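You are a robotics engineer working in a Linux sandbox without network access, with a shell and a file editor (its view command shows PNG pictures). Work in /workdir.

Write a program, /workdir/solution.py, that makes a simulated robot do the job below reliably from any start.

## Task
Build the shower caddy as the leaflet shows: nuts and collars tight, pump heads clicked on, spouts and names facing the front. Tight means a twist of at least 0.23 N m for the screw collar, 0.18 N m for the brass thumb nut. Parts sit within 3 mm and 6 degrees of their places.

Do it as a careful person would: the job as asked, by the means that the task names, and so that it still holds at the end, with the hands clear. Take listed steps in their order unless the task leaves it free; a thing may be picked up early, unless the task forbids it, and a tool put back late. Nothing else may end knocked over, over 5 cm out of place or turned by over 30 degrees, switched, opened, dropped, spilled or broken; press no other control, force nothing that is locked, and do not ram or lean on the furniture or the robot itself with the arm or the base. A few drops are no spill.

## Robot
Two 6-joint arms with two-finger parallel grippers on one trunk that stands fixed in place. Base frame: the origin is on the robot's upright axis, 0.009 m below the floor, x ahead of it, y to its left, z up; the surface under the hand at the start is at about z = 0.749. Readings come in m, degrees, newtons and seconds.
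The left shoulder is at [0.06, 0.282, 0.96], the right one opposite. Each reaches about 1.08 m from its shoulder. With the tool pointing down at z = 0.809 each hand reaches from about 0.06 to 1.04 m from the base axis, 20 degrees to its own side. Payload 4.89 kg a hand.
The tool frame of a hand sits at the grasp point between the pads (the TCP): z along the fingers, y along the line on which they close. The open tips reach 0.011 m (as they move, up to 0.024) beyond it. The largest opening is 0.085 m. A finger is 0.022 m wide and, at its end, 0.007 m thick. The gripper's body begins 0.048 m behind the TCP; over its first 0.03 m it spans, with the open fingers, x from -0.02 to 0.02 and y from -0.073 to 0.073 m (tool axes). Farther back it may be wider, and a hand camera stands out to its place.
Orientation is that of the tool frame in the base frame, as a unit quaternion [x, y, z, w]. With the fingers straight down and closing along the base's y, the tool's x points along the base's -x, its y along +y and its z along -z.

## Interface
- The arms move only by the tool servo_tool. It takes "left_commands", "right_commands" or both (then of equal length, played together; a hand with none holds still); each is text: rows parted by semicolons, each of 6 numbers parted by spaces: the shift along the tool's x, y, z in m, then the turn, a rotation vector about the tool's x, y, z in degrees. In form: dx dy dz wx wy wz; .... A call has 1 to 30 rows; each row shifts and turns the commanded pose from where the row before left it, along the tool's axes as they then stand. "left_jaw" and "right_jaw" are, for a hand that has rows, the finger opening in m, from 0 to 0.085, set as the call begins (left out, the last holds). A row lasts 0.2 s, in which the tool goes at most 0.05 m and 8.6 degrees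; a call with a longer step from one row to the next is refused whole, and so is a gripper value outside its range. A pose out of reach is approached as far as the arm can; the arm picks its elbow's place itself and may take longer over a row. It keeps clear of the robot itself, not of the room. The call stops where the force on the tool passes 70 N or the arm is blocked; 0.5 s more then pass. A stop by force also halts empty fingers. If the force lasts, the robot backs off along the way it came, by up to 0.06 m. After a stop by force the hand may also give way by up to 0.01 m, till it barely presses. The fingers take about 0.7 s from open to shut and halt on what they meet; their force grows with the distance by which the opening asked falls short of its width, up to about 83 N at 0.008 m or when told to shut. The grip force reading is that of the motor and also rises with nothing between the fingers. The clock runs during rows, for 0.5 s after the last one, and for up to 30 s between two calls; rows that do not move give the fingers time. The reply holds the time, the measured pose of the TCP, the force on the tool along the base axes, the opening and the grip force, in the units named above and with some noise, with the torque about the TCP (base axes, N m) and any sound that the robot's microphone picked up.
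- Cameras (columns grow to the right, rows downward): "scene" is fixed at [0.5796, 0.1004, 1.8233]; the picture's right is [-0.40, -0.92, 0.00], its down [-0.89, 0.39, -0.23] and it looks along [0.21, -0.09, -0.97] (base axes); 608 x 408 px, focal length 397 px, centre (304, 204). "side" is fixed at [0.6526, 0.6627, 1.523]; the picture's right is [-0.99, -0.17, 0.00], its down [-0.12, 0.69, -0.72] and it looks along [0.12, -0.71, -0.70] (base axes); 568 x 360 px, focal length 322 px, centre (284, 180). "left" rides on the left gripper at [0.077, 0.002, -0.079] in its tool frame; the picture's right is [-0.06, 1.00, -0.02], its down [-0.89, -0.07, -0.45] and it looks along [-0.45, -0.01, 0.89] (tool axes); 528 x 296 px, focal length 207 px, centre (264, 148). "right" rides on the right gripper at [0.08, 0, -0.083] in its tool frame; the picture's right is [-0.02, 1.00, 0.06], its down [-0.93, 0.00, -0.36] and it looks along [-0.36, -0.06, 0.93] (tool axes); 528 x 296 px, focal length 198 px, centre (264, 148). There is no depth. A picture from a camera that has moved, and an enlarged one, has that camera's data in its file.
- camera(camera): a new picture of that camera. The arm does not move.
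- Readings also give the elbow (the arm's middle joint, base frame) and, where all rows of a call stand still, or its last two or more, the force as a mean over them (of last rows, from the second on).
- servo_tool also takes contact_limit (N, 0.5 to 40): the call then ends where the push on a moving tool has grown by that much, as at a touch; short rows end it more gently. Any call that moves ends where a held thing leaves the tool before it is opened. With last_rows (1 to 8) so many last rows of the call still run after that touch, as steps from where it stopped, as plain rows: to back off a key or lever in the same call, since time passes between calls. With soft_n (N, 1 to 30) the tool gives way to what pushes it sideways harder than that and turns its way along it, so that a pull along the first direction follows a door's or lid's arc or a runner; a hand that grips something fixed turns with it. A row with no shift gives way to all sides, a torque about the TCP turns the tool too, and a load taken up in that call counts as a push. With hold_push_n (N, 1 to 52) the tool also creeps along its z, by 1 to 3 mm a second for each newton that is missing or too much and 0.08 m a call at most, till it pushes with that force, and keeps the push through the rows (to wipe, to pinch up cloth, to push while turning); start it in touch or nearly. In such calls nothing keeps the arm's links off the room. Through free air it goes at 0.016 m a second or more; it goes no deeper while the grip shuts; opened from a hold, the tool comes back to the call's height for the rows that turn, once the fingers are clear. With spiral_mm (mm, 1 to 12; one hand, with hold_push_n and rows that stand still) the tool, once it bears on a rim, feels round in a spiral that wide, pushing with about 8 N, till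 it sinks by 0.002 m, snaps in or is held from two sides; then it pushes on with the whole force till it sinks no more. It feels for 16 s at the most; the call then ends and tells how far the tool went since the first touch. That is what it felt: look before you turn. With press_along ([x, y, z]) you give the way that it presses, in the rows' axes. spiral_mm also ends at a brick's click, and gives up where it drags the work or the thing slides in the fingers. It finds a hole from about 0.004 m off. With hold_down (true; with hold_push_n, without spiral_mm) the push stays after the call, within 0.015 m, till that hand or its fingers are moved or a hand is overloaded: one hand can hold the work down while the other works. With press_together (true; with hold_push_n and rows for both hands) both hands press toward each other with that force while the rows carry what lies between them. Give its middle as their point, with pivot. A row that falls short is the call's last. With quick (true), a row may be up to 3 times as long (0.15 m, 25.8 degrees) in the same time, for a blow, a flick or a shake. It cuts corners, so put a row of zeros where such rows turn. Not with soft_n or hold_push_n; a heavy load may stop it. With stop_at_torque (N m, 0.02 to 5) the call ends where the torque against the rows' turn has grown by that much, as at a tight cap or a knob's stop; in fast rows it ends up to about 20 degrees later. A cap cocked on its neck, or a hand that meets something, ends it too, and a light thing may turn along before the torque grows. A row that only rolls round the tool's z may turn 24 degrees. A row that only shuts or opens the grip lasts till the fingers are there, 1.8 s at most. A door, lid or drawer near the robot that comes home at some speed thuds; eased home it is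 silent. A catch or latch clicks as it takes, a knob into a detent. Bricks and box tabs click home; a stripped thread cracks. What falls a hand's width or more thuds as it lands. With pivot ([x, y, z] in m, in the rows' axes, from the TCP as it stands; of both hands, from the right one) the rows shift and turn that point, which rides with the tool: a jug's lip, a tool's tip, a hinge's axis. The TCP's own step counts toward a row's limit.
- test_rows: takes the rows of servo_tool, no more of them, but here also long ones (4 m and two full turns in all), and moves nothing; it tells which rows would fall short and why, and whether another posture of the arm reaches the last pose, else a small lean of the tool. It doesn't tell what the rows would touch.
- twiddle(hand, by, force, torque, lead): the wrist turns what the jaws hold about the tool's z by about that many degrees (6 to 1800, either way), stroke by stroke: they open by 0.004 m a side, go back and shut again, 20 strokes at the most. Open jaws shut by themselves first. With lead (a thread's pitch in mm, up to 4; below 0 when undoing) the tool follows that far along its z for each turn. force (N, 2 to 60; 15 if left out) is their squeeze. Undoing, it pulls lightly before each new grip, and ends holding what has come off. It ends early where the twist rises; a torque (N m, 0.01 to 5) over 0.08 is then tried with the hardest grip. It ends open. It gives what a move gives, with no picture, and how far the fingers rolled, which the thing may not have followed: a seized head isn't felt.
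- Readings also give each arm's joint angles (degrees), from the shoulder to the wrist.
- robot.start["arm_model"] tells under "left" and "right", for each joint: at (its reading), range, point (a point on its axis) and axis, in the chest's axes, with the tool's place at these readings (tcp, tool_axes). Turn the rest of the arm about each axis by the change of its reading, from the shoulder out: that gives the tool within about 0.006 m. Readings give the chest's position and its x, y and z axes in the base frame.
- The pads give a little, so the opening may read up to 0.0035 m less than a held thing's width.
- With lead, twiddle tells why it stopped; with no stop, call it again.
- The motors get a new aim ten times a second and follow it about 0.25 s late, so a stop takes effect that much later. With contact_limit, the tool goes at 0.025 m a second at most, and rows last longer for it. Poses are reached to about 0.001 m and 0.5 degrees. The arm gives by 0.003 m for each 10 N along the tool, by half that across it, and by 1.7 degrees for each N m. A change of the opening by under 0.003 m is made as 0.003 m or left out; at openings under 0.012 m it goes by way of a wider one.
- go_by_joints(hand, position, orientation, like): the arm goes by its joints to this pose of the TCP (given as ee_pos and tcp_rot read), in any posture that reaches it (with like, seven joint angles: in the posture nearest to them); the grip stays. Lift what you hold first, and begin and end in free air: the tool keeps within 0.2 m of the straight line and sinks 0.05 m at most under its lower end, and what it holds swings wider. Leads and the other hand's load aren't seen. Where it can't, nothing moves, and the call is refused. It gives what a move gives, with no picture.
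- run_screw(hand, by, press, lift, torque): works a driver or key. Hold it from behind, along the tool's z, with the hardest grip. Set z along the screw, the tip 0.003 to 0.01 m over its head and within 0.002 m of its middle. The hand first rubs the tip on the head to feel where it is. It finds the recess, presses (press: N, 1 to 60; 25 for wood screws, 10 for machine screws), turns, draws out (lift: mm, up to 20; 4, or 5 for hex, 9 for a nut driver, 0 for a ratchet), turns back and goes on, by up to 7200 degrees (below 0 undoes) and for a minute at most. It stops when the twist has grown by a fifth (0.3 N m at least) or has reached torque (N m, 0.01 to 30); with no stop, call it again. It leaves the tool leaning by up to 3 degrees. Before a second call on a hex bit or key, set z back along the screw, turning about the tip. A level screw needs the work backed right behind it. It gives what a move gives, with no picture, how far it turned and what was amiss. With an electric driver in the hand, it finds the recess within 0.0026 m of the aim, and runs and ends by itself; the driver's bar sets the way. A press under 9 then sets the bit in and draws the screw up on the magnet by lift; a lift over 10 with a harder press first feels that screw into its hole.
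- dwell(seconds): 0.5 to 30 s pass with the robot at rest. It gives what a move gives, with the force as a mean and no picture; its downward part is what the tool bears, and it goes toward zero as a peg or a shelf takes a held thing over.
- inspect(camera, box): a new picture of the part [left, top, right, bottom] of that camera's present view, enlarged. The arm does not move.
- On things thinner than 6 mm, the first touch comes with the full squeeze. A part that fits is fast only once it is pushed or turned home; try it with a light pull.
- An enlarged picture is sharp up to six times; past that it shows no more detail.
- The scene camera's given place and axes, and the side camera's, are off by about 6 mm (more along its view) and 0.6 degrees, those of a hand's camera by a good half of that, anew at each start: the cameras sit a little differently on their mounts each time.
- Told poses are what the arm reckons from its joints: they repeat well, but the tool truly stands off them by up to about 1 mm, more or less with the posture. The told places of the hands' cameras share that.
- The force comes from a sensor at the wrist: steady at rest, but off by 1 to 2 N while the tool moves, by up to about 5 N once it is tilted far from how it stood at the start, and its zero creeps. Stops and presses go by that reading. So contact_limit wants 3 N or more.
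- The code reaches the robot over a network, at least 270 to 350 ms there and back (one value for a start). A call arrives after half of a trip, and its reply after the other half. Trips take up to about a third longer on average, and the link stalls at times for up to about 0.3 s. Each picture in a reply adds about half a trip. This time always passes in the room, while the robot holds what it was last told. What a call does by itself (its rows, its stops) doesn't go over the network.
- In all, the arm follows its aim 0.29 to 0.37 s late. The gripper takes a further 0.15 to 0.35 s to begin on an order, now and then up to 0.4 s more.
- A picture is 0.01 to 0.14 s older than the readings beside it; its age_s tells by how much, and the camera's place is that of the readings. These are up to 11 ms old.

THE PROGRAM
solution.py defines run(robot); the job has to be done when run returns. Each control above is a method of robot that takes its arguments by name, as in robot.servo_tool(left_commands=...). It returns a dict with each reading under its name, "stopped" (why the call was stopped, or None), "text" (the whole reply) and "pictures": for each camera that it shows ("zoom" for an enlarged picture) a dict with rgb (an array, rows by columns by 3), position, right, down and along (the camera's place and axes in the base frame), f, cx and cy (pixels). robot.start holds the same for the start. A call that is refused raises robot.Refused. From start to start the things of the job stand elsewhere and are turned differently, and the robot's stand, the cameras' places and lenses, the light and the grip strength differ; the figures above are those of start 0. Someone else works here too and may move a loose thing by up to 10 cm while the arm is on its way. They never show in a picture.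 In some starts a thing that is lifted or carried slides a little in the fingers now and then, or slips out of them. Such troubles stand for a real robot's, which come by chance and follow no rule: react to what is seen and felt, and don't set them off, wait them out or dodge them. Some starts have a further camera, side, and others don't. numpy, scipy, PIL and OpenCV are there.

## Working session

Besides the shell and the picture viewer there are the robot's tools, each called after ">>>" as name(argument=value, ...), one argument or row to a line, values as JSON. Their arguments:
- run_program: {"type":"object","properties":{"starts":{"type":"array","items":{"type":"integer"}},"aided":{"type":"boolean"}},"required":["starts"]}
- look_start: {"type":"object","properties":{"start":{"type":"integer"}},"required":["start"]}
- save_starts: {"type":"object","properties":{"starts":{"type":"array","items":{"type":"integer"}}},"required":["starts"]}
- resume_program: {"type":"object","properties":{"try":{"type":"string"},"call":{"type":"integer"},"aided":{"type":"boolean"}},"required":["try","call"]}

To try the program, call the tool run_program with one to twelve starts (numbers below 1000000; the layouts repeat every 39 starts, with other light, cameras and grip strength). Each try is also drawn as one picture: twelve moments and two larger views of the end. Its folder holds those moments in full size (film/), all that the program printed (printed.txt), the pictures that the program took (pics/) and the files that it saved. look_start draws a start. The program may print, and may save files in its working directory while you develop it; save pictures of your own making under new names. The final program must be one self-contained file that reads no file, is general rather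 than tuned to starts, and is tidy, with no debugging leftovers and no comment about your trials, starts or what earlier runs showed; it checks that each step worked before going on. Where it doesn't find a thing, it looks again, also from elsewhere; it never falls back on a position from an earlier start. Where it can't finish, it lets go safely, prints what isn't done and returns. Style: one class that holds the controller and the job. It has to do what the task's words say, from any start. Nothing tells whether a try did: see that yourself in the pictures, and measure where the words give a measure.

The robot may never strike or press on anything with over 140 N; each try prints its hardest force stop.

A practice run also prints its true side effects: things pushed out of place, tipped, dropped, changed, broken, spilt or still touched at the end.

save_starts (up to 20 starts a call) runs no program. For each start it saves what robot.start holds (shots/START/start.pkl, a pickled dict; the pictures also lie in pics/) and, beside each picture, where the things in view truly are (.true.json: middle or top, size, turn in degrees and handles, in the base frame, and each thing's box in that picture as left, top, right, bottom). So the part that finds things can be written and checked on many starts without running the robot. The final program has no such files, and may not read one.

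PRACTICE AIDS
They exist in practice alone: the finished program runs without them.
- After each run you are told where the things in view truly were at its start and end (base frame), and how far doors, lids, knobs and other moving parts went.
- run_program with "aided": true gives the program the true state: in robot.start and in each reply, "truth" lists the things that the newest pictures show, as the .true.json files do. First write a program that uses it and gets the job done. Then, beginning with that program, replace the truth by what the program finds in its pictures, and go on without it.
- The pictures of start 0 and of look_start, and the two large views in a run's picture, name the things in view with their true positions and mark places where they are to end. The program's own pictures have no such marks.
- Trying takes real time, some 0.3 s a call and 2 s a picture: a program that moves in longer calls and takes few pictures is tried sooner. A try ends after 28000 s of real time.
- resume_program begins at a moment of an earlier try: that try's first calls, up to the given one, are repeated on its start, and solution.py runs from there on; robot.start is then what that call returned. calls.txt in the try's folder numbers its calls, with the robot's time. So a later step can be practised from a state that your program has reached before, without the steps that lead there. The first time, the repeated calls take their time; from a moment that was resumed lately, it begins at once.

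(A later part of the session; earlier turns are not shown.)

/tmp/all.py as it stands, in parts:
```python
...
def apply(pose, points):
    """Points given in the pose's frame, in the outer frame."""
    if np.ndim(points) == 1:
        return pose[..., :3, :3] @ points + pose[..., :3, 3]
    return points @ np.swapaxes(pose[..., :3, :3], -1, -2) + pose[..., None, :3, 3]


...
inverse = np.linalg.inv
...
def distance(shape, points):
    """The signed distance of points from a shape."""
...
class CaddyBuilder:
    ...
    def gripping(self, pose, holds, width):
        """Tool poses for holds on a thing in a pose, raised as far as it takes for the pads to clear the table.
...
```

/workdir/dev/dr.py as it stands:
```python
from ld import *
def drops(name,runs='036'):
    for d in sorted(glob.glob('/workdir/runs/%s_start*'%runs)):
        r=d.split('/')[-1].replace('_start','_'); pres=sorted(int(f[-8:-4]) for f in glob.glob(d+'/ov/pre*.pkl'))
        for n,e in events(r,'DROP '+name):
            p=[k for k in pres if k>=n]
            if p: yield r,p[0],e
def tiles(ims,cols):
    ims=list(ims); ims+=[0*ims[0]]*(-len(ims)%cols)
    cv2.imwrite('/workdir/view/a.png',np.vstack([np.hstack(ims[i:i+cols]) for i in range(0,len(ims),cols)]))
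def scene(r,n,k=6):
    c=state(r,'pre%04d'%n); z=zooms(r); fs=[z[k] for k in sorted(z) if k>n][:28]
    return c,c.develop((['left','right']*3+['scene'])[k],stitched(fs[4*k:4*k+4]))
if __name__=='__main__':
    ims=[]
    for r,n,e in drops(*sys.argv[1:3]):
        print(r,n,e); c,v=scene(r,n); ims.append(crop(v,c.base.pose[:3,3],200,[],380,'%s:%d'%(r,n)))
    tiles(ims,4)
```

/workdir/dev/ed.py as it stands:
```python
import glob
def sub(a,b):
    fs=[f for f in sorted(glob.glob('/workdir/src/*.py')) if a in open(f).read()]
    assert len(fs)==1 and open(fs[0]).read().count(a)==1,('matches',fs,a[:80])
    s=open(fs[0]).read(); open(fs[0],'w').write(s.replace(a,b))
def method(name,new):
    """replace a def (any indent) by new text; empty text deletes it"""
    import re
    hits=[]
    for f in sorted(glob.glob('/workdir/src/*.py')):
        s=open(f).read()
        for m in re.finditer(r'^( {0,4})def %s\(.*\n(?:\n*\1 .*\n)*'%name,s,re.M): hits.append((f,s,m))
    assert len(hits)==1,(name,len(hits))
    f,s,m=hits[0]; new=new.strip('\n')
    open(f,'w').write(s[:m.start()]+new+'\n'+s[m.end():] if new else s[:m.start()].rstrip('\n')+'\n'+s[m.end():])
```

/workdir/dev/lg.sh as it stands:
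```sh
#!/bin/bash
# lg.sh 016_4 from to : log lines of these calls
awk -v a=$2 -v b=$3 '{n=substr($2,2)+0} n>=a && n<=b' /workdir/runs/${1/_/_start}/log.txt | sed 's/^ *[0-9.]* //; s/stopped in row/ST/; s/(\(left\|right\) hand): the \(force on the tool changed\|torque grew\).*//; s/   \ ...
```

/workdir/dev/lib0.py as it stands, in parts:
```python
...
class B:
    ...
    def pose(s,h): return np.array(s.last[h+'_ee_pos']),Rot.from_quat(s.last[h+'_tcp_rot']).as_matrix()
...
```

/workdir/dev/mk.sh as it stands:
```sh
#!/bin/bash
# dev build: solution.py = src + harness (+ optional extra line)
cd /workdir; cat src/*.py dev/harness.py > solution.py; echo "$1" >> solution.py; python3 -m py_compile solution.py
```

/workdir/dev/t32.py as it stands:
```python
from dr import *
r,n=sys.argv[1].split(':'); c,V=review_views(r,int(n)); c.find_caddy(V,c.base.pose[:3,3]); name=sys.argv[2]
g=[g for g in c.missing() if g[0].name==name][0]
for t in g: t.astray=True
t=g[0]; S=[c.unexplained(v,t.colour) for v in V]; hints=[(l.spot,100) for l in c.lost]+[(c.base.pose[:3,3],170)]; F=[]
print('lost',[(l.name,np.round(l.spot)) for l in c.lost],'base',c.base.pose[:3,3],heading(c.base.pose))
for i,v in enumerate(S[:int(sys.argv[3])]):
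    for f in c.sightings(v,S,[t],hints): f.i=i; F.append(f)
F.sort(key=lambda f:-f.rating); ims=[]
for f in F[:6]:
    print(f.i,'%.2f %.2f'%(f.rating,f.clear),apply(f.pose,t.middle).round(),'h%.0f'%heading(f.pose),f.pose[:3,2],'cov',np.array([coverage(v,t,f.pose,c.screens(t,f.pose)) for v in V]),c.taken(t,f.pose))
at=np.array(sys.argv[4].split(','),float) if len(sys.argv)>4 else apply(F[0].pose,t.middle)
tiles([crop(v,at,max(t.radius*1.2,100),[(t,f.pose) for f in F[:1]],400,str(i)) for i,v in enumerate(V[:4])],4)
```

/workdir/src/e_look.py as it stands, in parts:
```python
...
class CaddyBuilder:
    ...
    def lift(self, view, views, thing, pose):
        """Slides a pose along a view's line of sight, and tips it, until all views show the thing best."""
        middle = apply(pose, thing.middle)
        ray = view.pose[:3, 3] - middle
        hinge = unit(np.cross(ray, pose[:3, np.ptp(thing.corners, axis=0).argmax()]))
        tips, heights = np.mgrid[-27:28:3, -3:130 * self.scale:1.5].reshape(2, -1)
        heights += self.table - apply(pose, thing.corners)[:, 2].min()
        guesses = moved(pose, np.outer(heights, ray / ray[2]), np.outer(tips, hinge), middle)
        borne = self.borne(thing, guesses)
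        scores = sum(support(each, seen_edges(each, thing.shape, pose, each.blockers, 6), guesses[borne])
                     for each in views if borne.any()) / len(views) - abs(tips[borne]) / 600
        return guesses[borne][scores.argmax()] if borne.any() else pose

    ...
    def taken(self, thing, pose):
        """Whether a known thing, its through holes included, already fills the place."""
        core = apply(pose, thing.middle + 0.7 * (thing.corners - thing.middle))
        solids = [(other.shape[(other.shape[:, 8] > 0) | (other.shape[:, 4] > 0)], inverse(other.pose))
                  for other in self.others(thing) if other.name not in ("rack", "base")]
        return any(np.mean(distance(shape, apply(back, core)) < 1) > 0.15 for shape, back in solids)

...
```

View /workdir/view/a.png

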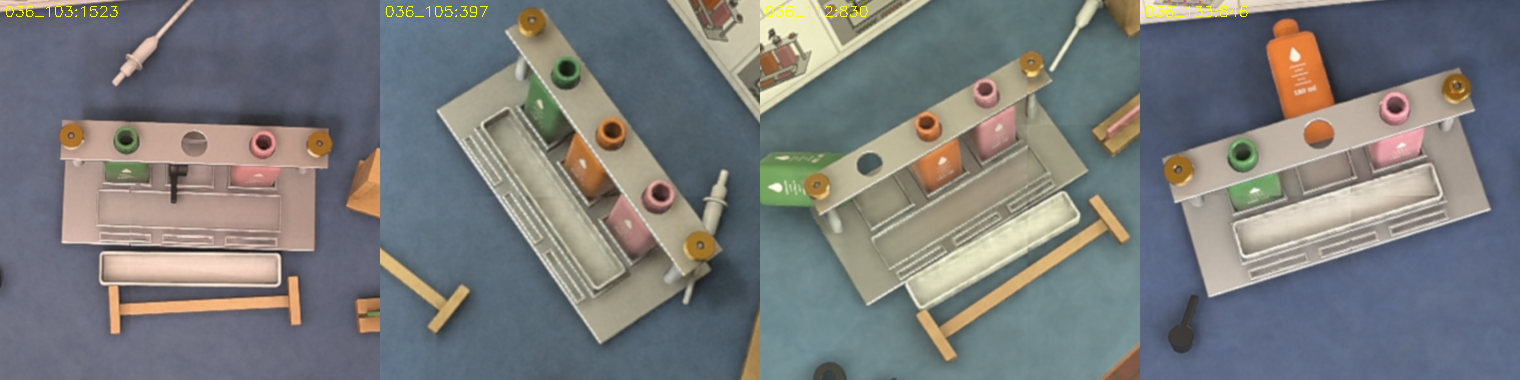

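```bash
cd /workdir/dev; cat >> t32.py <<'E'
p=F[0].pose; core=apply(p,t.middle+.7*(t.corners-t.middle))
for o in c.things:
    d=distance(o.shape,apply(inverse(o.pose),core))
    if d.min()<3: print(o.name,o.colour,o.pose[:3,3],d.round(1))
E
python3 t32.py 036_139:246 plate 1 | tail -3; sed -i '$d' t32.py; sed -i '$d' t32.py; sed -i '$d' t32.py; sed -i '$d' t32.py; ./lg.sh 036_133 846 1010 170 | grep -v "   \. " | head -40; cat ../runs/036_start133/printed.txt
```

```text
0 0.30 0.22 [841. -43. 769.] h103 [-0.  0.  1.] cov [0.97 0.86 0.94 0.   0.65 0.53 0.65] True
0 0.30 0.22 [841. -43. 769.] h103 [0. 0. 1.] cov [0.97 0.85 0.94 0.   0.65 0.54 0.65] True
tray light [842.97 -44.66 747.79] [1.8 1.9 0.4 0.6 1.8 4.9 4.7 4.7 4.9 4.9]
#846 l 4 left_=0.023 [868.5 121.6 1025.9] F [-0.4 0.9 0.1] T -0.09 0.02 -0.12 gap 23.5 0 e80 s8 heard: thud
#846 !!! insert RuntimeError('the pump has slipped out of the fingers')
#847 l 16 left_=0.085 right=0.085 [660.3 170.1 1081.1] F [-1.1 0.4 -0.4] T -0.05 -0.17 0.01 gap 85.1 0 e67 s10 heard: thud, thud
#856 l 12 left_=0.085 right=0.085 [781.4 479.4 1050.1] F [-0.7 -0.2 -0.3] T 0.01 -0.12 -0.02 gap 85.1 0 e60 s-64
#865 l 11 left_=0.085 right=0.085 [520. 519.6 1098.9] F [-0.3 0.5 -0.4] T -0.06 -0.03 0.0 gap 85.1 0 e102 s-44
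#874 l 7 left_=0.085 right=0.085 [419.8 599.7 1099.9] F [-0.3 0.3 -1.1] T -0.05 -0.05 0.0 gap 85.1 0 e110 s-46
#878 FOLLOW [1.1 -0.3 0. ] [0. -0. -0.3]
#879 l 27 left_=0.085 [1049.8 368.1 887.8] F [-0.8 1.3 0.1] T -0.16 -0.04 -0.11 gap 85.1 0 e42 s-5
#881 l 4 [1051.2 308.8 890.8] F [-0.8 1.8 -0.1] T -0.23 -0.06 -0.16 gap 85.1 0 e39 s-1
#882 EXAM pump [1087.2 315.4 740.3] h0.1 t4.7 -> None [882, 880]
#882 LOOK s=1.0785 z=735.6 missing [('pump', 'light')]
#882 == STEP pump None [-70. 28. 25.5] real 2663 cpu 444
#882 HOVER pump light [939.2 -210. 746.8] h0.3 t0.9 right tilt -50 closing 60 210 at [0. 0. 123.] cost 32
#883 l 28 [420.2 602.8 1099. ] F [-0.5 0. -0.1] T 0.0 -0.06 -0.01 gap 85.1 0 e109 s-47
#884 r 22 right=0.028 [901.1 -257.6 927.2] F [2.4 -0.4 -2.5] T -0.09 -0.03 -0.1 gap 27.7 0 e76 s28
#886 r 4 [928.5 -203.5 926.7] F [1.3 -0.4 -2.7] T -0.1 -0.15 -0.05 gap 27.7 0 e66 s31
#887 fit pump light 0.63 [940.2 -208.8 746.1] h0.7 t0.5 moved [1.4 0.3 -0.7] [0.4 0.2 0.5] [887, 885]
#888 r 4 [930.2 -203.4 905.2] F [1.6 -0.5 -2.7] T -0.1 -0.13 -0.06 gap 27.7 0 e66 s31
#889 r 5 conta=6 [930.6 -203.2 885.8] F [1.8 -0.6 -2.6] T -0.07 -0.08 -0.06 gap 27.7 0 e66 s31
#889 feel False [0.5 -0.1 0.1]
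#890 r 1 right=0.00202 [930.6 -203.2 885.9] F [2. -0.8 -2.4] T -0.07 -0.07 -0.05 gap 14.0 30 e66 s31
#891 r 17 [913.3 167.5 1025.3] F [2.6 -3.5 -3.6] T 0.58 -0.11 0.38 gap 14.0 30 e30 s-9
#893 r 4 [878.3 214.4 1027.1] F [2. -2.9 -3.9] T 0.54 -0.18 0.33 gap 14.0 30 e30 s-5
#894 grip pump 0.63 foot [0.2 -0.2 0.5] [0.1 -0.2 -0.1]
#894 fit bottle green 0.85 [884.8 219.1 743.3] h-80.2 t0.2 moved [-1.3 -0.9 -0. ] [0. -0. 2.6] [892]
#895 r 1 [876.6 213.4 1019.6] F [1.7 -2.4 -3.9] T 0.51 -0.19 0.26 gap 14.0 30 e32 s-5
#896 r 29 conta=10 [877.5 214.2 904.4] F [2.2 -2.7 -4.3] T 0.54 -0.18 0.31 gap 14.0 30 e37 s-5
#896 feel False [0.3 0.6 0.7]
#896 SEEK True [0.4 0.8 -0.3] [0.1 -0. 0.1]
#897 r 1 right=0.023 [877.5 214.2 904.3] F [2.2 -3. -3.8] T 0.55 -0.15 0.33 gap 22.4 0 e37 s-5
#898 r 3 [877.7 214.2 944.4] F [2.2 -2. -4. ] T 0.48 -0.17 0.23 gap 22.4 0 e36 s-5
#900 r 4 [914. 166.9 943.8] F [2. -2.1 -3.8] T 0.46 -0.13 0.23 gap 22.4 0 e35 s-8
#901 fit pump light 0.55 [884.9 220. 763.1] h-82.7 t0.1 moved [0.1 0.8 -1.2] [0. -0. 0.1] [899, 901]
#901 == STEP pump None [0. 28. 25.5] real 2705 cpu 447
#901 HOVER pump light [953.4 -268.1 746.9] h1.0 t1.2 right tilt -45 closing 70 200 at [0. 0. 123.] cost 24
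#902 r 18 right=0.028 [926. -319.4 927.8] F [1.6 -0.1 -3.4] T -0.12 -0.16 -0.06 gap 28.3 0 e77 s14
#904 r 4 [944.1 -262. 928. ] F [1.6 -1.2 -3. ] T 0.02 -0.17 0.01 gap 28.3 0 e70 s18
#905 fit pump light 0.66 [955.8 -265.9 745.6] h1.0 t0.6 moved [1.2 -0.1 -1.2] [1.1 -0.5 0. ] [905, 903]
#906 r 4 [945.3 -262. 906. ] F [1.5 -0.6 -3.2] T -0.07 -0.17 -0.01 gap 28.3 0 e70 s18
#907 r 5 conta=6 [944.9 -262.7 886.5] F [2.4 -0.9 -2. ] T 0.0 0.03 0.0 gap 28.3 0 e70 s18
Mishap: the tray has slipped out of the fingers
Mishap: the tray is not where it should be
Mishap: the tray was not gripped: the fingers met something beside it
Mishap: the bottle has slipped out of the fingers
Mishap: the bottle does not go in
Mishap: the bottle is not where it should be
Mishap: the bottle does not go in
Mishap: the plate has slipped out of the fingers
Mishap: the nut has slipped out of the fingers
Mishap: the pump has slipped out of the fingers
Mishap: the pump is not where it should be
Mishap: no pump is to be seen
Mishap: no pump is to be seen
Mishap: no pump is to be seen
Mishap: no pump is to be seen
Mishap: no pump is to be seen
Mishap: no pump is to be seen
Mishap: no pump is to be seen
Mishap: no pump is to be seen
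Mishap: no pump is to be seen
Mishap: no pump is to be seen
Mishap: no pump is to be seen
Mishap: the name has slipped out of the fingers
The caddy is built.
```

```bash
cd /workdir/dev; python3 - <<'E'
from ed import *
sub('apply(back, core)) < 1) > 0.15','apply(back, core)) < 1 - thing.astray) > 0.15')
E
grep -h "EXAM name" ../runs/036_start103/log.txt | cut -c1-140 | head -4; python3 t32.py 036_103:1920 name 3 824,-38,745
```

```text
3515.4 #1956 EXAM name [807.1 -15.7 757.9] h112.8 t2.9 -> None [1956, 1954]
3523.7 #1960 EXAM name [814.8 -27.6 745. ] h109.3 t3.8 -> None [1960, 1958]
3594.3 #1998 EXAM name [807.5 -15.7 758. ] h112.6 t1.6 -> None [1998, 1996]
3602.3 #2002 EXAM name [813.5 -28.6 754.8] h115.0 t2.1 -> None [2002, 2000]
lost [('head', array([702., 254., 733.])), ('head', array([940.,  43., 733.])), ('name', array([850.,  67., 733.]))] base [925.42  39.41 733.19] -90.50570939548983
1 0.89 0.62 [ 803. -160.  759.] h-84 [-0.04 -0.01  1.  ] cov [0. 0. 0. 0. 0. 0. 0.] False
0 0.57 0.37 [816. -27. 754.] h108 [-0.03 -0.    1.  ] cov [0.39 0.66 0.49 0.   0.01 0.82 0.  ] False
0 0.54 0.34 [815. -28. 766.] h112 [0.   0.03 1.  ] cov [0.42 0.75 0.47 0.   0.   0.99 0.  ] False
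2 0.52 0.25 [621. 238. 744.] h87 [-0.01 -0.1   0.99] cov [0.   0.   0.28 0.   0.   0.   0.  ] False
2 0.50 0.23 [621. 236. 746.] h87 [-0.02 -0.09  1.  ] cov [0.   0.   0.27 0.   0.   0.   0.  ] False
0 0.45 0.25 [928. 111. 775.] h95 [-0.11 -0.05  0.99] cov [0.71 0.77 0.   1.   0.   0.23 0.  ] True
```

View /workdir/view/a.png

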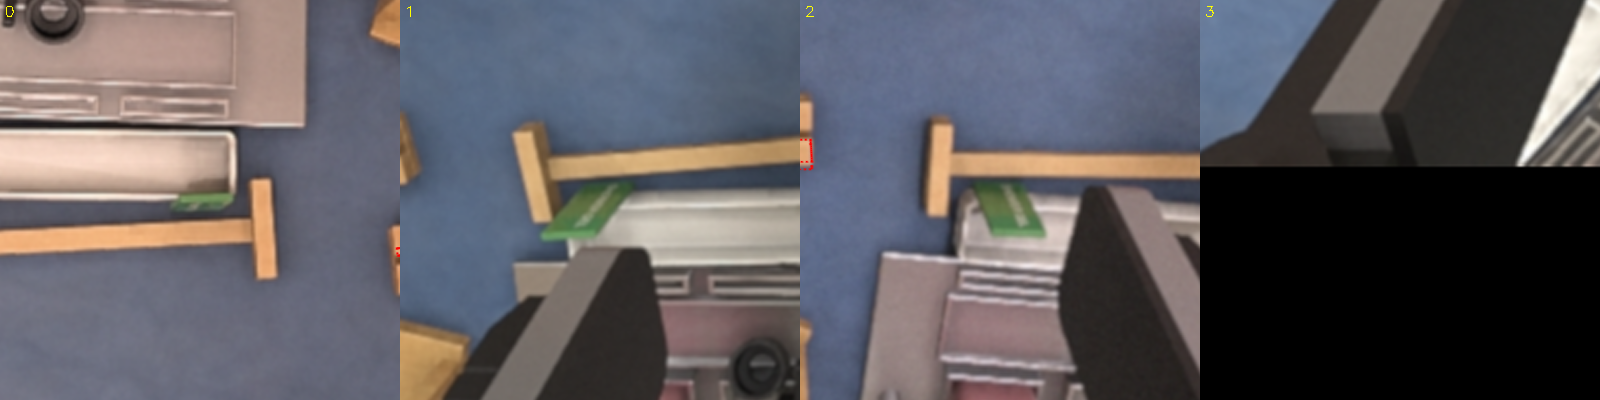

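```bash
cd /workdir/dev; python3 - <<'E'
from ed import *
sub('-3:130 * self.scale:1.5','-3:138 * self.scale:1.5')
E
ls looks | head -3; python3 sim.py looks/$(ls looks | head -1) looks/$(ls looks | sed -n 5p) | cut -c1-400; ./mk.sh "STEPS=range(5); DROP=['tray','bottle','plate']"
```

```text
c1.pkl
c10.pkl
c11.pkl
1 t532 cpu17 (853,-27,-79) (853,-27,-79) tra:r0(3) bot:l-10(5) bot:l-20(11) bot:l-40(21) pla:l25(19) nut:l0(1) ~l0/300 nut:r-10(5) ~r0/300 pum:r-25(13) pum:r-20(11) pum:r-15(8) col:l-10(9) ~l0/300 col:l-20(14) ~r-20/150 col:r-25(19) ~r-10/160 hea:l-10(6) hea:l-20(13) hea:r-10(7) nam:r0(7) nam:r-15(8) nam:r-20(35) nam:r-20(19)
13 t544 cpu19 (851,48,-78) HAUL[0, -15]^0(804,20,-90) (804,20,-90) tra:r0(2) bot:l-25(13) bot:l-5(3) bot:l-25(13) pla:l-5(5) nut:l0(0) ~l0/300 nut:r0(0) ~r0/300 pum:r-20(10) pum:r-15(8) pum:r-5(5) col:l0(4) ~l0/300 col:l-5(7) ~l0/300 col:l-10(10) ~r0/300 hea:l0(1) hea:l-5(3) hea:r-5(3) nam:r20(31) nam:l-20(14) nam:r-20(19) nam:r-20(19)/tmp/all.py:1503: RuntimeWarning: invalid value encountered in arcsin
  sag = np.clip(-np.degrees(np.arcsin(inward[..., 2:])), 0, 25) * (width < 3)
/tmp/all.py:1503: RuntimeWarning: invalid value encountered in arcsin
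  sag = np.clip(-np.degrees(np.arcsin(inward[..., 2:])), 0, 25) * (width < 3)
```

>>> run_program(
  starts=[133,138,103,104,112,118,141,142],
)

```text
start 133: the program ran to its end; ended at 1149 s after 597 calls; force stops 0; side effects: caddy rest tipped; picture: runs/037_start133/film.png
truly, at the start (base frame, m): caddy base middle [0.892, 0.145, 0.805], turned -89.0 degrees; green caddy bottle middle [0.754, 0.608, 0.801], turned 31.0 degrees; dip tube pump middle [0.925, -0.151, 0.821], turned 25.0 degrees; green name plate middle [0.835, -0.103, 0.756], turned -96.0 degrees; orange caddy bottle middle [0.88, 0.529, 0.801], turned 6.0 degrees; dip tube pump middle [0.94, -0.209, 0.821], turned 2.0 degrees; orange name plate middle [0.826, -0.192, 0.756], turned 84.0 degrees; pink caddy bottle middle [0.9, 0.428, 0.801], turned -58.0 degrees; dip tube pump middle [0.955, -0.266, 0.821], turned -146.0 degrees; pink name plate middle [0.816, -0.281, 0.756], turned -96.0 degrees; lock plate middle [0.737, 0.1, 0.75], turned -78.0 degrees; white drip tray middle [0.663, 0.096, 0.744], turned -81.0 degrees; screw collar middle [0.748, -0.138, 0.743], turned -106.0 degrees; pump head middle [0.781, 0.449, 0.745], turned 23.0 degrees; screw collar middle [0.701, 0.278, 0.743], turned 108.0 degrees; pump head middle [0.749, 0.326, 0.745], turned 119.0 degrees
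truly, at the end (base frame, m): 
Mishap: the tray has slipped out of the fingers
Mishap: the bottle has slipped out of the fingers
Mishap: the bottle does not go in
Mishap: the plate has slipped out of the fingers
Mishap: no hand can get at the bottle
Mishap: no hand can get at the bottle
Mishap: no hand can get at the bottle
Mishap: no hand can get at the bottle
Mishap: no hand can get at the bottle
Not done: pink bottle, plate

start 138: the program ran to its end; ended at 1372 s after 666 calls; force stops 0; side effects: caddy gel on the floor; picture: runs/037_start138/film.png
truly, at the start (base frame, m): caddy base middle [1.005, 0.101, 0.792], turned 92.0 degrees; green caddy bottle middle [0.654, 0.506, 0.789], turned 180.0 degrees; dip tube pump middle [0.923, -0.129, 0.806], turned 120.0 degrees; green name plate middle [0.858, -0.323, 0.75], turned -81.0 degrees; orange caddy bottle middle [0.84, 0.517, 0.789], turned 70.0 degrees; dip tube pump middle [0.938, -0.178, 0.806], turned -74.0 degrees; orange name plate middle [0.835, -0.17, 0.75], turned 99.0 degrees; pink caddy bottle middle [0.958, 0.449, 0.789], turned 57.0 degrees; dip tube pump middle [0.952, -0.228, 0.806], turned 172.0 degrees; pink name plate middle [0.846, -0.247, 0.75], turned 99.0 degrees; lock plate middle [0.808, 0.004, 0.746], turned 91.0 degrees; white drip tray middle [0.704, 0.111, 0.74], turned 90.0 degrees; screw collar middle [0.868, 0.342, 0.739], turned -112.0 degrees; pump head middle [0.777, 0.24, 0.741], turned -90.0 degrees; screw collar middle [0.779, 0.362, 0.739], turned -111.0 degrees; pump head middle [0.923, 0.397, 0.741], turned -147.0 degrees
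truly, at the end (base frame, m): caddy base middle [0.704, 0.158, 0.792], turned -91.0 degrees; green caddy bottle middle [0.263, 0.261, 0.014], turned -40.0 degrees; dip tube pump middle [0.923, -0.129, 0.806], turned 120.0 degrees; green name plate middle [0.858, -0.323, 0.75], turned -81.0 degrees; orange caddy bottle middle [0.73, 0.157, 0.795], turned 89.0 degrees; dip tube pump middle [0.938, -0.178, 0.806], turned -74.0 degrees; orange name plate middle [0.835, -0.17, 0.75], turned 99.0 degrees; pink caddy bottle middle [0.729, 0.092, 0.795], turned 90.0 degrees; dip tube pump middle [0.952, -0.228, 0.806], turned 172.0 degrees; pink name plate middle [0.846, -0.247, 0.75], turned 99.0 degrees; lock plate middle [0.808, 0.004, 0.746], turned 91.0 degrees; white drip tray middle [0.681, 0.158, 0.746], turned 89.0 degrees; screw collar middle [0.709, -0.132, 0.739], turned -142.0 degrees; pump head middle [0.683, 0.396, 0.741], turned -90.0 degrees; screw collar middle [0.779, 0.362, 0.739], turned -111.0 degrees; pump head middle [0.864, 0.36, 0.741], turned -90.0 degrees
solution.py:1503: RuntimeWarning: invalid value encountered in arcsin
  sag = np.clip(-np.degrees(np.arcsin(inward[..., 2:])), 0, 25) * (width < 3)
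Mishap: the head is not where it should be
Mishap: the tray has slipped out of the fingers
Mishap: the tray was not gripped: it is not between the fingers
Mishap: the tray was not gripped: it is not between the fingers
Mishap: the tray was not gripped: it is not between the fingers
Mishap: the bottle has slipped out of the fingers
Mishap: no bottle is to be seen
Mishap: no bottle is to be seen
Mishap: no bottle is to be seen
Mishap: no bottle is to be seen
Mishap: no bottle is to be seen
Mishap: no bottle is to be seen
Not done: green bottle, plate

start 103: the program ran to its end; ended at 508 s after 270 calls; force stops 0; side effects: none; picture: runs/037_start103/film.png
truly, at the start (base frame, m): caddy base middle [0.957, 0.161, 0.792], turned -92.0 degrees; green caddy bottle middle [0.864, 0.542, 0.789], turned 40.0 degrees; dip tube pump middle [0.926, -0.162, 0.806], turned -120.0 degrees; green name plate middle [0.799, -0.166, 0.751], turned -84.0 degrees; orange caddy bottle middle [0.879, 0.367, 0.789], turned -38.0 degrees; dip tube pump middle [0.911, -0.211, 0.806], turned -29.0 degrees; orange name plate middle [0.807, -0.242, 0.751], turned 95.0 degrees; pink caddy bottle middle [0.965, 0.348, 0.789], turned -171.0 degrees; dip tube pump middle [0.897, -0.26, 0.806], turned -39.0 degrees; pink name plate middle [0.815, -0.319, 0.751], turned -84.0 degrees; lock plate middle [0.81, 0.027, 0.748], turned 94.0 degrees; white drip tray middle [0.7, 0.106, 0.74], turned -84.0 degrees; screw collar middle [0.822, 0.247, 0.739], turned -97.0 degrees; pump head middle [0.753, 0.307, 0.741], turned -89.0 degrees; screw collar middle [0.741, -0.249, 0.739], turned -121.0 degrees; pump head middle [0.651, 0.37, 0.741], turned -92.0 degrees
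truly, at the end (base frame, m): caddy base middle [0.701, 0.121, 0.792], turned -85.0 degrees; green caddy bottle middle [0.864, 0.542, 0.789], turned 40.0 degrees; dip tube pump middle [0.926, -0.162, 0.806], turned -120.0 degrees; green name plate middle [0.799, -0.166, 0.751], turned -84.0 degrees; orange caddy bottle middle [0.879, 0.367, 0.789], turned -38.0 degrees; dip tube pump middle [0.911, -0.211, 0.806], turned -29.0 degrees; orange name plate middle [0.807, -0.243, 0.751], turned 96.0 degrees; pink caddy bottle middle [0.965, 0.348, 0.789], turned -171.0 degrees; dip tube pump middle [0.897, -0.26, 0.806], turned -39.0 degrees; pink name plate middle [0.815, -0.319, 0.751], turned -84.0 degrees; lock plate middle [0.81, 0.027, 0.748], turned 94.0 degrees; white drip tray middle [-0.081, -0.59, 0.009], turned 31.0 degrees; screw collar middle [0.822, 0.247, 0.739], turned -97.0 degrees; pump head middle [0.753, 0.307, 0.741], turned -89.0 degrees; screw collar middle [0.74, -0.25, 0.739], turned -122.0 degrees; pump head middle [0.651, 0.37, 0.741], turned -92.0 degrees
Mishap: the tray has slipped out of the fingers
Mishap: no tray is to be seen
Mishap: no tray is to be seen
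Mishap: no tray is to be seen
Mishap: no tray is to be seen
Mishap: no tray is to be seen
Mishap: no tray is to be seen
Not done: tray, green bottle, orange bottle, pink bottle, plate

start 104: the program ran to its end; ended at 680 s after 380 calls; force stops 0; side effects: none; picture: runs/037_start104/film.png
truly, at the start (base frame, m): caddy base middle [0.841, -0.042, 0.812], turned -97.0 degrees; green caddy bottle middle [0.774, 0.447, 0.808], turned 105.0 degrees; dip tube pump middle [0.835, -0.256, 0.827], turned 97.0 degrees; green name plate middle [0.718, -0.258, 0.766], turned -94.0 degrees; orange caddy bottle middle [1.021, 0.404, 0.808], turned -143.0 degrees; dip tube pump middle [0.852, -0.309, 0.827], turned 26.0 degrees; orange name plate middle [0.712, -0.341, 0.766], turned 86.0 degrees; pink caddy bottle middle [0.878, 0.157, 0.808], turned 0.0 degrees; dip tube pump middle [0.869, -0.362, 0.827], turned -25.0 degrees; pink name plate middle [0.706, -0.425, 0.766], turned -94.0 degrees; lock plate middle [0.713, -0.002, 0.762], turned -99.0 degrees; white drip tray middle [0.632, -0.103, 0.755], turned -89.0 degrees; screw collar middle [0.617, -0.335, 0.754], turned -68.0 degrees; pump head middle [0.725, 0.186, 0.756], turned 7.0 degrees; screw collar middle [0.875, 0.312, 0.754], turned -58.0 degrees; pump head middle [0.732, 0.264, 0.756], turned -106.0 degrees
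truly, at the end (base frame, m): caddy base middle [0.841, -0.042, 0.812], turned -97.0 degrees; green caddy bottle middle [0.877, 0.025, 0.815], turned 83.0 degrees; dip tube pump middle [0.835, -0.256, 0.827], turned 97.0 degrees; green name plate middle [0.718, -0.258, 0.766], turned -94.0 degrees; orange caddy bottle middle [0.869, -0.046, 0.815], turned 173.0 degrees; dip tube pump middle [0.852, -0.309, 0.827], turned 26.0 degrees; orange name plate middle [0.712, -0.341, 0.766], turned 86.0 degrees; pink caddy bottle middle [0.861, -0.116, 0.815], turned -7.0 degrees; dip tube pump middle [0.869, -0.362, 0.827], turned -25.0 degrees; pink name plate middle [0.706, -0.425, 0.766], turned -94.0 degrees; lock plate middle [0.869, -0.045, 0.856], turned -97.0 degrees; white drip tray middle [0.816, -0.04, 0.762], turned -97.0 degrees; screw collar middle [0.617, -0.335, 0.754], turned -68.0 degrees; pump head middle [0.725, 0.186, 0.756], turned 7.0 degrees; screw collar middle [0.875, 0.312, 0.754], turned -58.0 degrees; pump head middle [0.732, 0.263, 0.756], turned -107.0 degrees
Mishap: the tray has slipped out of the fingers
Mishap: the bottle has slipped out of the fingers
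Mishap: the plate has slipped out of the fingers
Mishap: the plate was not gripped: it is not between the fingers
Mishap: the plate is not where it should be
The caddy is built.

start 112: the program ran to its end; ended at 498 s after 248 calls; force stops 0; side effects: none; picture: runs/037_start112/film.png
truly, at the start (base frame, m): caddy base middle [0.871, -0.043, 0.797], turned -94.0 degrees; green caddy bottle middle [0.948, 0.231, 0.794], turned 82.0 degrees; dip tube pump middle [0.832, -0.347, 0.812], turned -113.0 degrees; green name plate middle [0.728, -0.373, 0.755], turned 84.0 degrees; orange caddy bottle middle [0.86, 0.182, 0.794], turned -150.0 degrees; dip tube pump middle [0.817, -0.397, 0.812], turned 172.0 degrees; orange name plate middle [0.738, -0.295, 0.755], turned -97.0 degrees; pink caddy bottle middle [1.051, 0.265, 0.794], turned 51.0 degrees; dip tube pump middle [0.803, -0.447, 0.812], turned 84.0 degrees; pink name plate middle [0.747, -0.218, 0.755], turned -97.0 degrees; lock plate middle [0.716, -0.029, 0.752], turned 71.0 degrees; white drip tray middle [0.636, -0.045, 0.745], turned -98.0 degrees; screw collar middle [0.625, -0.254, 0.743], turned -104.0 degrees; pump head middle [0.735, 0.162, 0.745], turned -9.0 degrees; screw collar middle [0.654, 0.186, 0.743], turned -100.0 degrees; pump head middle [0.84, 0.313, 0.745], turned -147.0 degrees
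truly, at the end (base frame, m): caddy base middle [0.836, -0.04, 0.797], turned -104.0 degrees; green caddy bottle middle [0.948, 0.231, 0.794], turned 82.0 degrees; dip tube pump middle [0.832, -0.347, 0.812], turned -113.0 degrees; green name plate middle [0.728, -0.373, 0.755], turned 84.0 degrees; orange caddy bottle middle [0.86, 0.182, 0.794], turned -150.0 degrees; dip tube pump middle [0.817, -0.397, 0.812], turned 172.0 degrees; orange name plate middle [0.738, -0.295, 0.755], turned -97.0 degrees; pink caddy bottle middle [1.051, 0.265, 0.794], turned 51.0 degrees; dip tube pump middle [0.803, -0.447, 0.812], turned 84.0 degrees; pink name plate middle [0.747, -0.218, 0.755], turned -97.0 degrees; lock plate middle [0.712, -0.028, 0.752], turned 73.0 degrees; white drip tray middle [0.757, -0.023, 0.745], turned -105.0 degrees; screw collar middle [0.625, -0.254, 0.743], turned -104.0 degrees; pump head middle [0.735, 0.162, 0.745], turned -9.0 degrees; screw collar middle [0.654, 0.186, 0.743], turned -100.0 degrees; pump head middle [0.84, 0.313, 0.745], turned -147.0 degrees
Mishap: the tray has slipped out of the fingers
Mishap: no hand can get at the tray
Mishap: no hand can get at the tray
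Mishap: no hand can get at the tray
Mishap: no hand can get at the tray
Mishap: no hand can get at the tray
Not done: tray, green bottle, orange bottle, pink bottle, plate

start 118: the program ran to its end; ended at 619 s after 325 calls; force stops 0; side effects: none; picture: runs/037_start118/film.png
truly, at the start (base frame, m): caddy base middle [0.853, -0.026, 0.796], turned -79.0 degrees; green caddy bottle middle [0.888, 0.196, 0.793], turned -168.0 degrees; dip tube pump middle [0.841, -0.292, 0.811], turned 19.0 degrees; green name plate middle [0.699, -0.241, 0.751], turned -109.0 degrees; orange caddy bottle middle [0.973, 0.316, 0.793], turned 60.0 degrees; dip tube pump middle [0.801, -0.329, 0.811], turned 1.0 degrees; orange name plate middle [0.644, -0.397, 0.751], turned -109.0 degrees; pink caddy bottle middle [0.845, 0.292, 0.793], turned -79.0 degrees; dip tube pump middle [0.76, -0.367, 0.811], turned 175.0 degrees; pink name plate middle [0.667, -0.331, 0.751], turned 72.0 degrees; lock plate middle [0.723, 0.028, 0.746], turned -86.0 degrees; white drip tray middle [0.635, 0.064, 0.741], turned -89.0 degrees; screw collar middle [0.781, 0.249, 0.739], turned -102.0 degrees; pump head middle [0.651, 0.234, 0.741], turned -82.0 degrees; screw collar middle [0.752, 0.318, 0.739], turned -107.0 degrees; pump head middle [0.686, 0.343, 0.741], turned -140.0 degrees
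truly, at the end (base frame, m): caddy base middle [0.853, -0.027, 0.796], turned -79.0 degrees; green caddy bottle middle [0.867, 0.047, 0.8], turned -169.0 degrees; dip tube pump middle [0.841, -0.292, 0.811], turned 19.0 degrees; green name plate middle [0.699, -0.241, 0.751], turned -109.0 degrees; orange caddy bottle middle [0.88, -0.021, 0.8], turned 101.0 degrees; dip tube pump middle [0.801, -0.329, 0.811], turned 1.0 degrees; orange name plate middle [0.644, -0.397, 0.751], turned -109.0 degrees; pink caddy bottle middle [0.894, -0.089, 0.8], turned -79.0 degrees; dip tube pump middle [0.76, -0.367, 0.811], turned 175.0 degrees; pink name plate middle [0.667, -0.331, 0.751], turned 72.0 degrees; lock plate middle [0.881, -0.021, 0.84], turned -79.0 degrees; white drip tray middle [0.828, -0.032, 0.747], turned -79.0 degrees; screw collar middle [0.781, 0.249, 0.739], turned -102.0 degrees; pump head middle [0.651, 0.234, 0.741], turned -82.0 degrees; screw collar middle [0.752, 0.318, 0.739], turned -107.0 degrees; pump head middle [0.686, 0.343, 0.741], turned -140.0 degrees
Mishap: the tray has slipped out of the fingers
Mishap: the bottle has slipped out of the fingers
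solution.py:1503: RuntimeWarning: invalid value encountered in arcsin
  sag = np.clip(-np.degrees(np.arcsin(inward[..., 2:])), 0, 25) * (width < 3)
Mishap: the bottle is not where it should be
Mishap: the plate has slipped out of the fingers
The caddy is built.

start 141: the program ran to its end; ended at 848 s after 457 calls; force stops 0; side effects: none; picture: runs/037_start141/film.png
truly, at the start (base frame, m): caddy base middle [0.903, -0.026, 0.81], turned -79.0 degrees; green caddy bottle middle [0.665, 0.467, 0.806], turned -71.0 degrees; dip tube pump middle [0.873, -0.251, 0.825], turned 129.0 degrees; green name plate middle [0.788, -0.308, 0.764], turned 95.0 degrees; orange caddy bottle middle [0.832, 0.409, 0.806], turned -53.0 degrees; dip tube pump middle [0.906, -0.296, 0.825], turned 14.0 degrees; orange name plate middle [0.794, -0.393, 0.764], turned 95.0 degrees; pink caddy bottle middle [0.928, 0.279, 0.806], turned -17.0 degrees; dip tube pump middle [0.94, -0.341, 0.825], turned -6.0 degrees; pink name plate middle [0.782, -0.233, 0.764], turned 94.0 degrees; lock plate middle [0.763, 0.04, 0.758], turned 113.0 degrees; white drip tray middle [0.686, 0.027, 0.753], turned -87.0 degrees; screw collar middle [0.764, 0.228, 0.751], turned 151.0 degrees; pump head middle [0.665, 0.187, 0.754], turned -74.0 degrees; screw collar middle [0.862, 0.308, 0.751], turned 17.0 degrees; pump head middle [0.678, 0.249, 0.754], turned 60.0 degrees
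truly, at the end (base frame, m): caddy base middle [0.916, -0.026, 0.81], turned -82.0 degrees; green caddy bottle middle [0.934, 0.048, 0.813], turned 9.0 degrees; dip tube pump middle [0.873, -0.251, 0.825], turned 129.0 degrees; green name plate middle [0.788, -0.308, 0.764], turned 95.0 degrees; orange caddy bottle middle [0.944, -0.023, 0.813], turned -81.0 degrees; dip tube pump middle [0.906, -0.296, 0.825], turned 14.0 degrees; orange name plate middle [0.794, -0.393, 0.764], turned 95.0 degrees; pink caddy bottle middle [0.955, -0.093, 0.813], turned -81.0 degrees; dip tube pump middle [0.94, -0.341, 0.825], turned -6.0 degrees; pink name plate middle [0.782, -0.233, 0.764], turned 94.0 degrees; lock plate middle [0.826, -0.011, 0.75], turned 98.0 degrees; white drip tray middle [0.891, -0.031, 0.76], turned -81.0 degrees; screw collar middle [0.764, 0.231, 0.751], turned 152.0 degrees; pump head middle [0.665, 0.187, 0.754], turned -74.0 degrees; screw collar middle [0.862, 0.308, 0.751], turned 17.0 degrees; pump head middle [0.678, 0.249, 0.754], turned 60.0 degrees
Mishap: the tray has slipped out of the fingers
Mishap: the bottle has slipped out of the fingers
solution.py:1503: RuntimeWarning: invalid value encountered in arcsin
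  sag = np.clip(-np.degrees(np.arcsin(inward[..., 2:])), 0, 25) * (width < 3)
Mishap: the plate has slipped out of the fingers
Mishap: the plate was not gripped: it is not between the fingers
Mishap: stopped in row 1 (left hand): the held thing left the tool; the commanded pose is now the measured one
Mishap: the plate was not gripped: it is not between the fingers
Mishap: the plate was not gripped: it is not between the fingers
Mishap: the plate was not gripped: it is not between the fingers
Not done: plate

start 142: the program ran to its end; ended at 491 s after 247 calls; force stops 0; side effects: none; picture: runs/037_start142/film.png
truly, at the start (base frame, m): caddy base middle [0.957, 0.161, 0.792], turned -92.0 degrees; green caddy bottle middle [0.864, 0.542, 0.789], turned 40.0 degrees; dip tube pump middle [0.926, -0.162, 0.806], turned -120.0 degrees; green name plate middle [0.799, -0.166, 0.751], turned -84.0 degrees; orange caddy bottle middle [0.879, 0.367, 0.789], turned -38.0 degrees; dip tube pump middle [0.911, -0.211, 0.806], turned -29.0 degrees; orange name plate middle [0.807, -0.242, 0.751], turned 95.0 degrees; pink caddy bottle middle [0.965, 0.348, 0.789], turned -171.0 degrees; dip tube pump middle [0.897, -0.26, 0.806], turned -39.0 degrees; pink name plate middle [0.815, -0.319, 0.751], turned -84.0 degrees; lock plate middle [0.81, 0.027, 0.748], turned 94.0 degrees; white drip tray middle [0.7, 0.106, 0.74], turned -84.0 degrees; screw collar middle [0.822, 0.247, 0.739], turned -97.0 degrees; pump head middle [0.753, 0.307, 0.741], turned -89.0 degrees; screw collar middle [0.741, -0.249, 0.739], turned -121.0 degrees; pump head middle [0.651, 0.37, 0.741], turned -92.0 degrees
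truly, at the end (base frame, m): caddy base middle [0.93, 0.04, 0.792], turned -90.0 degrees; green caddy bottle middle [0.864, 0.542, 0.789], turned 40.0 degrees; dip tube pump middle [0.926, -0.162, 0.806], turned -120.0 degrees; green name plate middle [0.799, -0.166, 0.751], turned -84.0 degrees; orange caddy bottle middle [0.879, 0.367, 0.789], turned -38.0 degrees; dip tube pump middle [0.911, -0.211, 0.806], turned -29.0 degrees; orange name plate middle [0.807, -0.242, 0.751], turned 95.0 degrees; pink caddy bottle middle [0.965, 0.348, 0.789], turned -171.0 degrees; dip tube pump middle [0.897, -0.26, 0.806], turned -39.0 degrees; pink name plate middle [0.815, -0.319, 0.751], turned -84.0 degrees; lock plate middle [0.809, 0.027, 0.748], turned 94.0 degrees; white drip tray middle [0.851, 0.041, 0.74], turned -90.0 degrees; screw collar middle [0.822, 0.247, 0.739], turned -97.0 degrees; pump head middle [0.753, 0.307, 0.741], turned -89.0 degrees; screw collar middle [0.741, -0.249, 0.739], turned -121.0 degrees; pump head middle [0.651, 0.37, 0.741], turned -92.0 degrees
Mishap: the tray has slipped out of the fingers
Mishap: no hand can get at the tray
Mishap: no hand can get at the tray
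Mishap: no hand can get at the tray
Mishap: no hand can get at the tray
Mishap: no hand can get at the tray
Not done: tray, green bottle, orange bottle, pink bottle, plate
```

```bash
cd /workdir/dev
python3 - <<'E'
from ed import *
sub('sag = np.clip(-np.degrees(np.arcsin(inward[..., 2:])), 0, 25) * (width < 3)','sag = np.degrees(np.arcsin(np.clip(-inward[..., 2:], 0, 0.42))) * (width < 3)')
E
python3 dr.py tray 037; for r in 103 112 142; do echo == $r; ./lg.sh 037_$r 30 125 150 | grep -v "^#[0-9]* [lr] " | head -22; done
```

```text
037_103 58 DROP tray [ 729.3 -213.7  779.2] h45.5 t0.1
037_104 44 DROP tray [681.1 -75.3 779.8] h-91.9 t0.0
037_112 57 DROP tray [731.5 -24.7 770.4] h-102.8 t0.3
037_118 44 DROP tray [746.  -24.7 765. ] h-80.5 t0.3
037_133 56 DROP tray [747.1 119.7 768.6] h-82.5 t0.3
037_138 141 DROP tray [717.8  42.  761.6] h77.7 t0.3
037_141 44 DROP tray [793.7 -27.5 776.9] h-80.1 t0.3
037_142 56 DROP tray [846.3  39.4 762.3] h-90.6 t0.3
== 103
#32 LOOK s=0.9286 z=732.2 missing []
#32 BASE [957.2 161.6 732.2] h-91.9 t0.0 -> ('[916. 80. 732.2] h-84.9 t0.0', [], [('left', np.int64(-20)), ('right', np.int64(-45))], np.float64(0.0))
#36 fit base light 0.81 [957.3 160.7 733.2] h-92.0 t0.0 moved [0. -0.9 1. ] [-0. -0. -0.1] [35, 36]
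#45 FOLLOW [0.6 -0.2 -0. ] [-0. -0. -0.]
#45 BASE [916.6 79.8 733.2] h-84.9 t0.0 -> ('[700. 120. 732.5] h-84.9 t0.0', ['tray'], [('left', np.int64(-10)), ('right', np.int64(-25))], np.float64
#45 STOP [828. -408. 732.5] h0.0 t0.0
#45 HOVER tray light [700.1 105.8 732.7] h96.6 t0.0 right tilt 0 closing 90 90 at [0. 0. 14.9] cost 1
#50 fit tray light 0.93 [699.4 106. 732.3] h96.4 t0.0 moved [-0.7 0.2 -0.4] [-0. -0. -0.2] [50, 48]
#52 feel False [-0.4 0.5 -0.3]
#53 fit tray light 0.89 [699.3 104.1 732.4] h96.4 t0.0 moved [-0.1 -1.9 0. ] [0. 0. 0.] [53]
#55 DROP tray [729.3 -213.7 779.2] h45.5 t0.1
#56 !!! put_down RuntimeError('the tray has slipped out of the fingers')
#90 FOLLOW [0.2 0.6 -0.4] [-0. -0. -0.1]
#94 EXAM tray [787.1 75.6 746.3] h100.7 t13.6 -> None [94, 92]
#94 LOOK s=0.9286 z=732.5 missing [('tray', 'light')]
#94 BASE [916.9 80.3 732.7] h-85.0 t0.0 -> ('[700. 120. 732.5] h-85.0 t0.0', [], [('left', np.int64(-10)), ('right', np.int64(-25))], np.float64(42.54
#97 fit base light 0.82 [916.5 79.7 732.8] h-85.0 t0.0 moved [-0.4 -0.6 0.1] [-0. -0. -0.] [96, 97]
#107 FOLLOW [1.9 0.5 -0. ] [-0. -0. 0.5]
#107 BASE [701.9 120.5 732.8] h-84.4 t0.0 -> None
#107 == STEP tray None [0. -25.1 6. ] real 397 cpu 70
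#107 !!! install RuntimeError('no tray is to be seen')
== 112
#32 LOOK s=0.9448 z=735.8 missing []
#32 BASE [871.3 -42.9 735.8] h-93.5 t0.0 -> ('[836. -40. 735.8] h-104.0 t0.0', [], [('left', np.int64(-10)), ('right', np.int64(-5))], np.float64(0.0)
#35 fit base light 0.83 [871.6 -42.6 736.5] h-93.6 t0.0 moved [0.3 0.4 0.7] [0. -0. -0.1] [34, 35]
#44 FOLLOW [0.1 0.3 -0. ] [-0. -0. 0.]
#44 BASE [836.1 -39.7 736.5] h-104.0 t0.0 -> None
#44 == STEP tray None [0. -25.1 6. ] real 165 cpu 32
#44 HOVER tray light [636.1 -45.5 736.2] h81.5 t0.0 right tilt 0 closing 90 270 at [0. 0. 15.1] cost 2
#49 fit tray light 0.95 [636.7 -45.2 736.3] h81.5 t0.0 moved [0.7 0.3 0.1] [-0. -0. -0.] [49, 47]
#51 feel False [0.1 0.1 0.9]
#52 fit tray light 0.90 [637. -44.6 736.3] h81.5 t0.0 moved [0.3 0.5 0. ] [-0. 0. 0.1] [52]
#54 DROP tray [731.5 -24.7 770.4] h-102.8 t0.3
#55 !!! insert RuntimeError('the tray has slipped out of the fingers')
#89 FOLLOW [-0.1 -0.5 -0.2] [0. 0. 0.]
#93 EXAM tray [756.7 -23.9 736.1] h75.1 t0.8 -> tray 0.52 [756.4 -23.5 736.7] h75.1 t0.3 [93, 91]
#93 LOOK s=0.9448 z=736.1 missing []
#93 == STEP tray None [0. -25.1 6. ] real 322 cpu 68
#93 !!! install RuntimeError('no hand can get at the tray')
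== 142
#32 LOOK s=0.9289 z=732.1 missing []
#32 BASE [956.4 159.8 732.1] h-92.1 t0.0 -> ('[924. 40. 732.1] h-90.0 t0.0', [], [('left', np.int64(-20)), ('right', np.int64(-40))], np.float64(0.0))
#35 fit base light 0.82 [956.5 160.9 732.9] h-92.2 t0.0 moved [0.1 1.1 0.8] [0. 0. -0.1] [34, 35]
#44 FOLLOW [5.4 -0.5 -0. ] [-0. 0. -0.4]
#44 BASE [929.4 39.5 732.8] h-90.4 t0.0 -> None
#44 == STEP tray None [0. -25.1 6. ] real 167 cpu 30
#44 HOVER tray light [699.7 104.8 732.8] h96.4 t0.0 left tilt -15 closing 270 90 at [0. 0. 14.9] cost 20
#48 fit tray light 0.91 [699.5 105.3 732.6] h96.4 t0.0 moved [-0.1 0.5 -0.2] [-0. -0. 0.] [48, 46]
#50 feel False [-0.1 0.1 -0.3]
#51 fit tray light 0.89 [699.4 105.5 732.6] h96.4 t0.0 moved [-0.1 0.2 -0. ] [-0. -0. -0.] [51]
#53 DROP tray [846.3 39.4 762.3] h-90.6 t0.3
#54 !!! insert RuntimeError('the tray has slipped out of the fingers')
#88 FOLLOW [0.3 -0.3 -0.1] [-0. -0. 0.]
#92 EXAM tray [850.1 40.3 731.7] h90.5 t0.9 -> tray 0.66 [851.3 40.7 730.9] h90.3 t0.5 [92, 90]
#92 LOOK s=0.9289 z=732.4 missing []
#92 == STEP tray None [0. -25.1 6. ] real 312 cpu 60
#92 !!! install RuntimeError('no hand can get at the tray')
```

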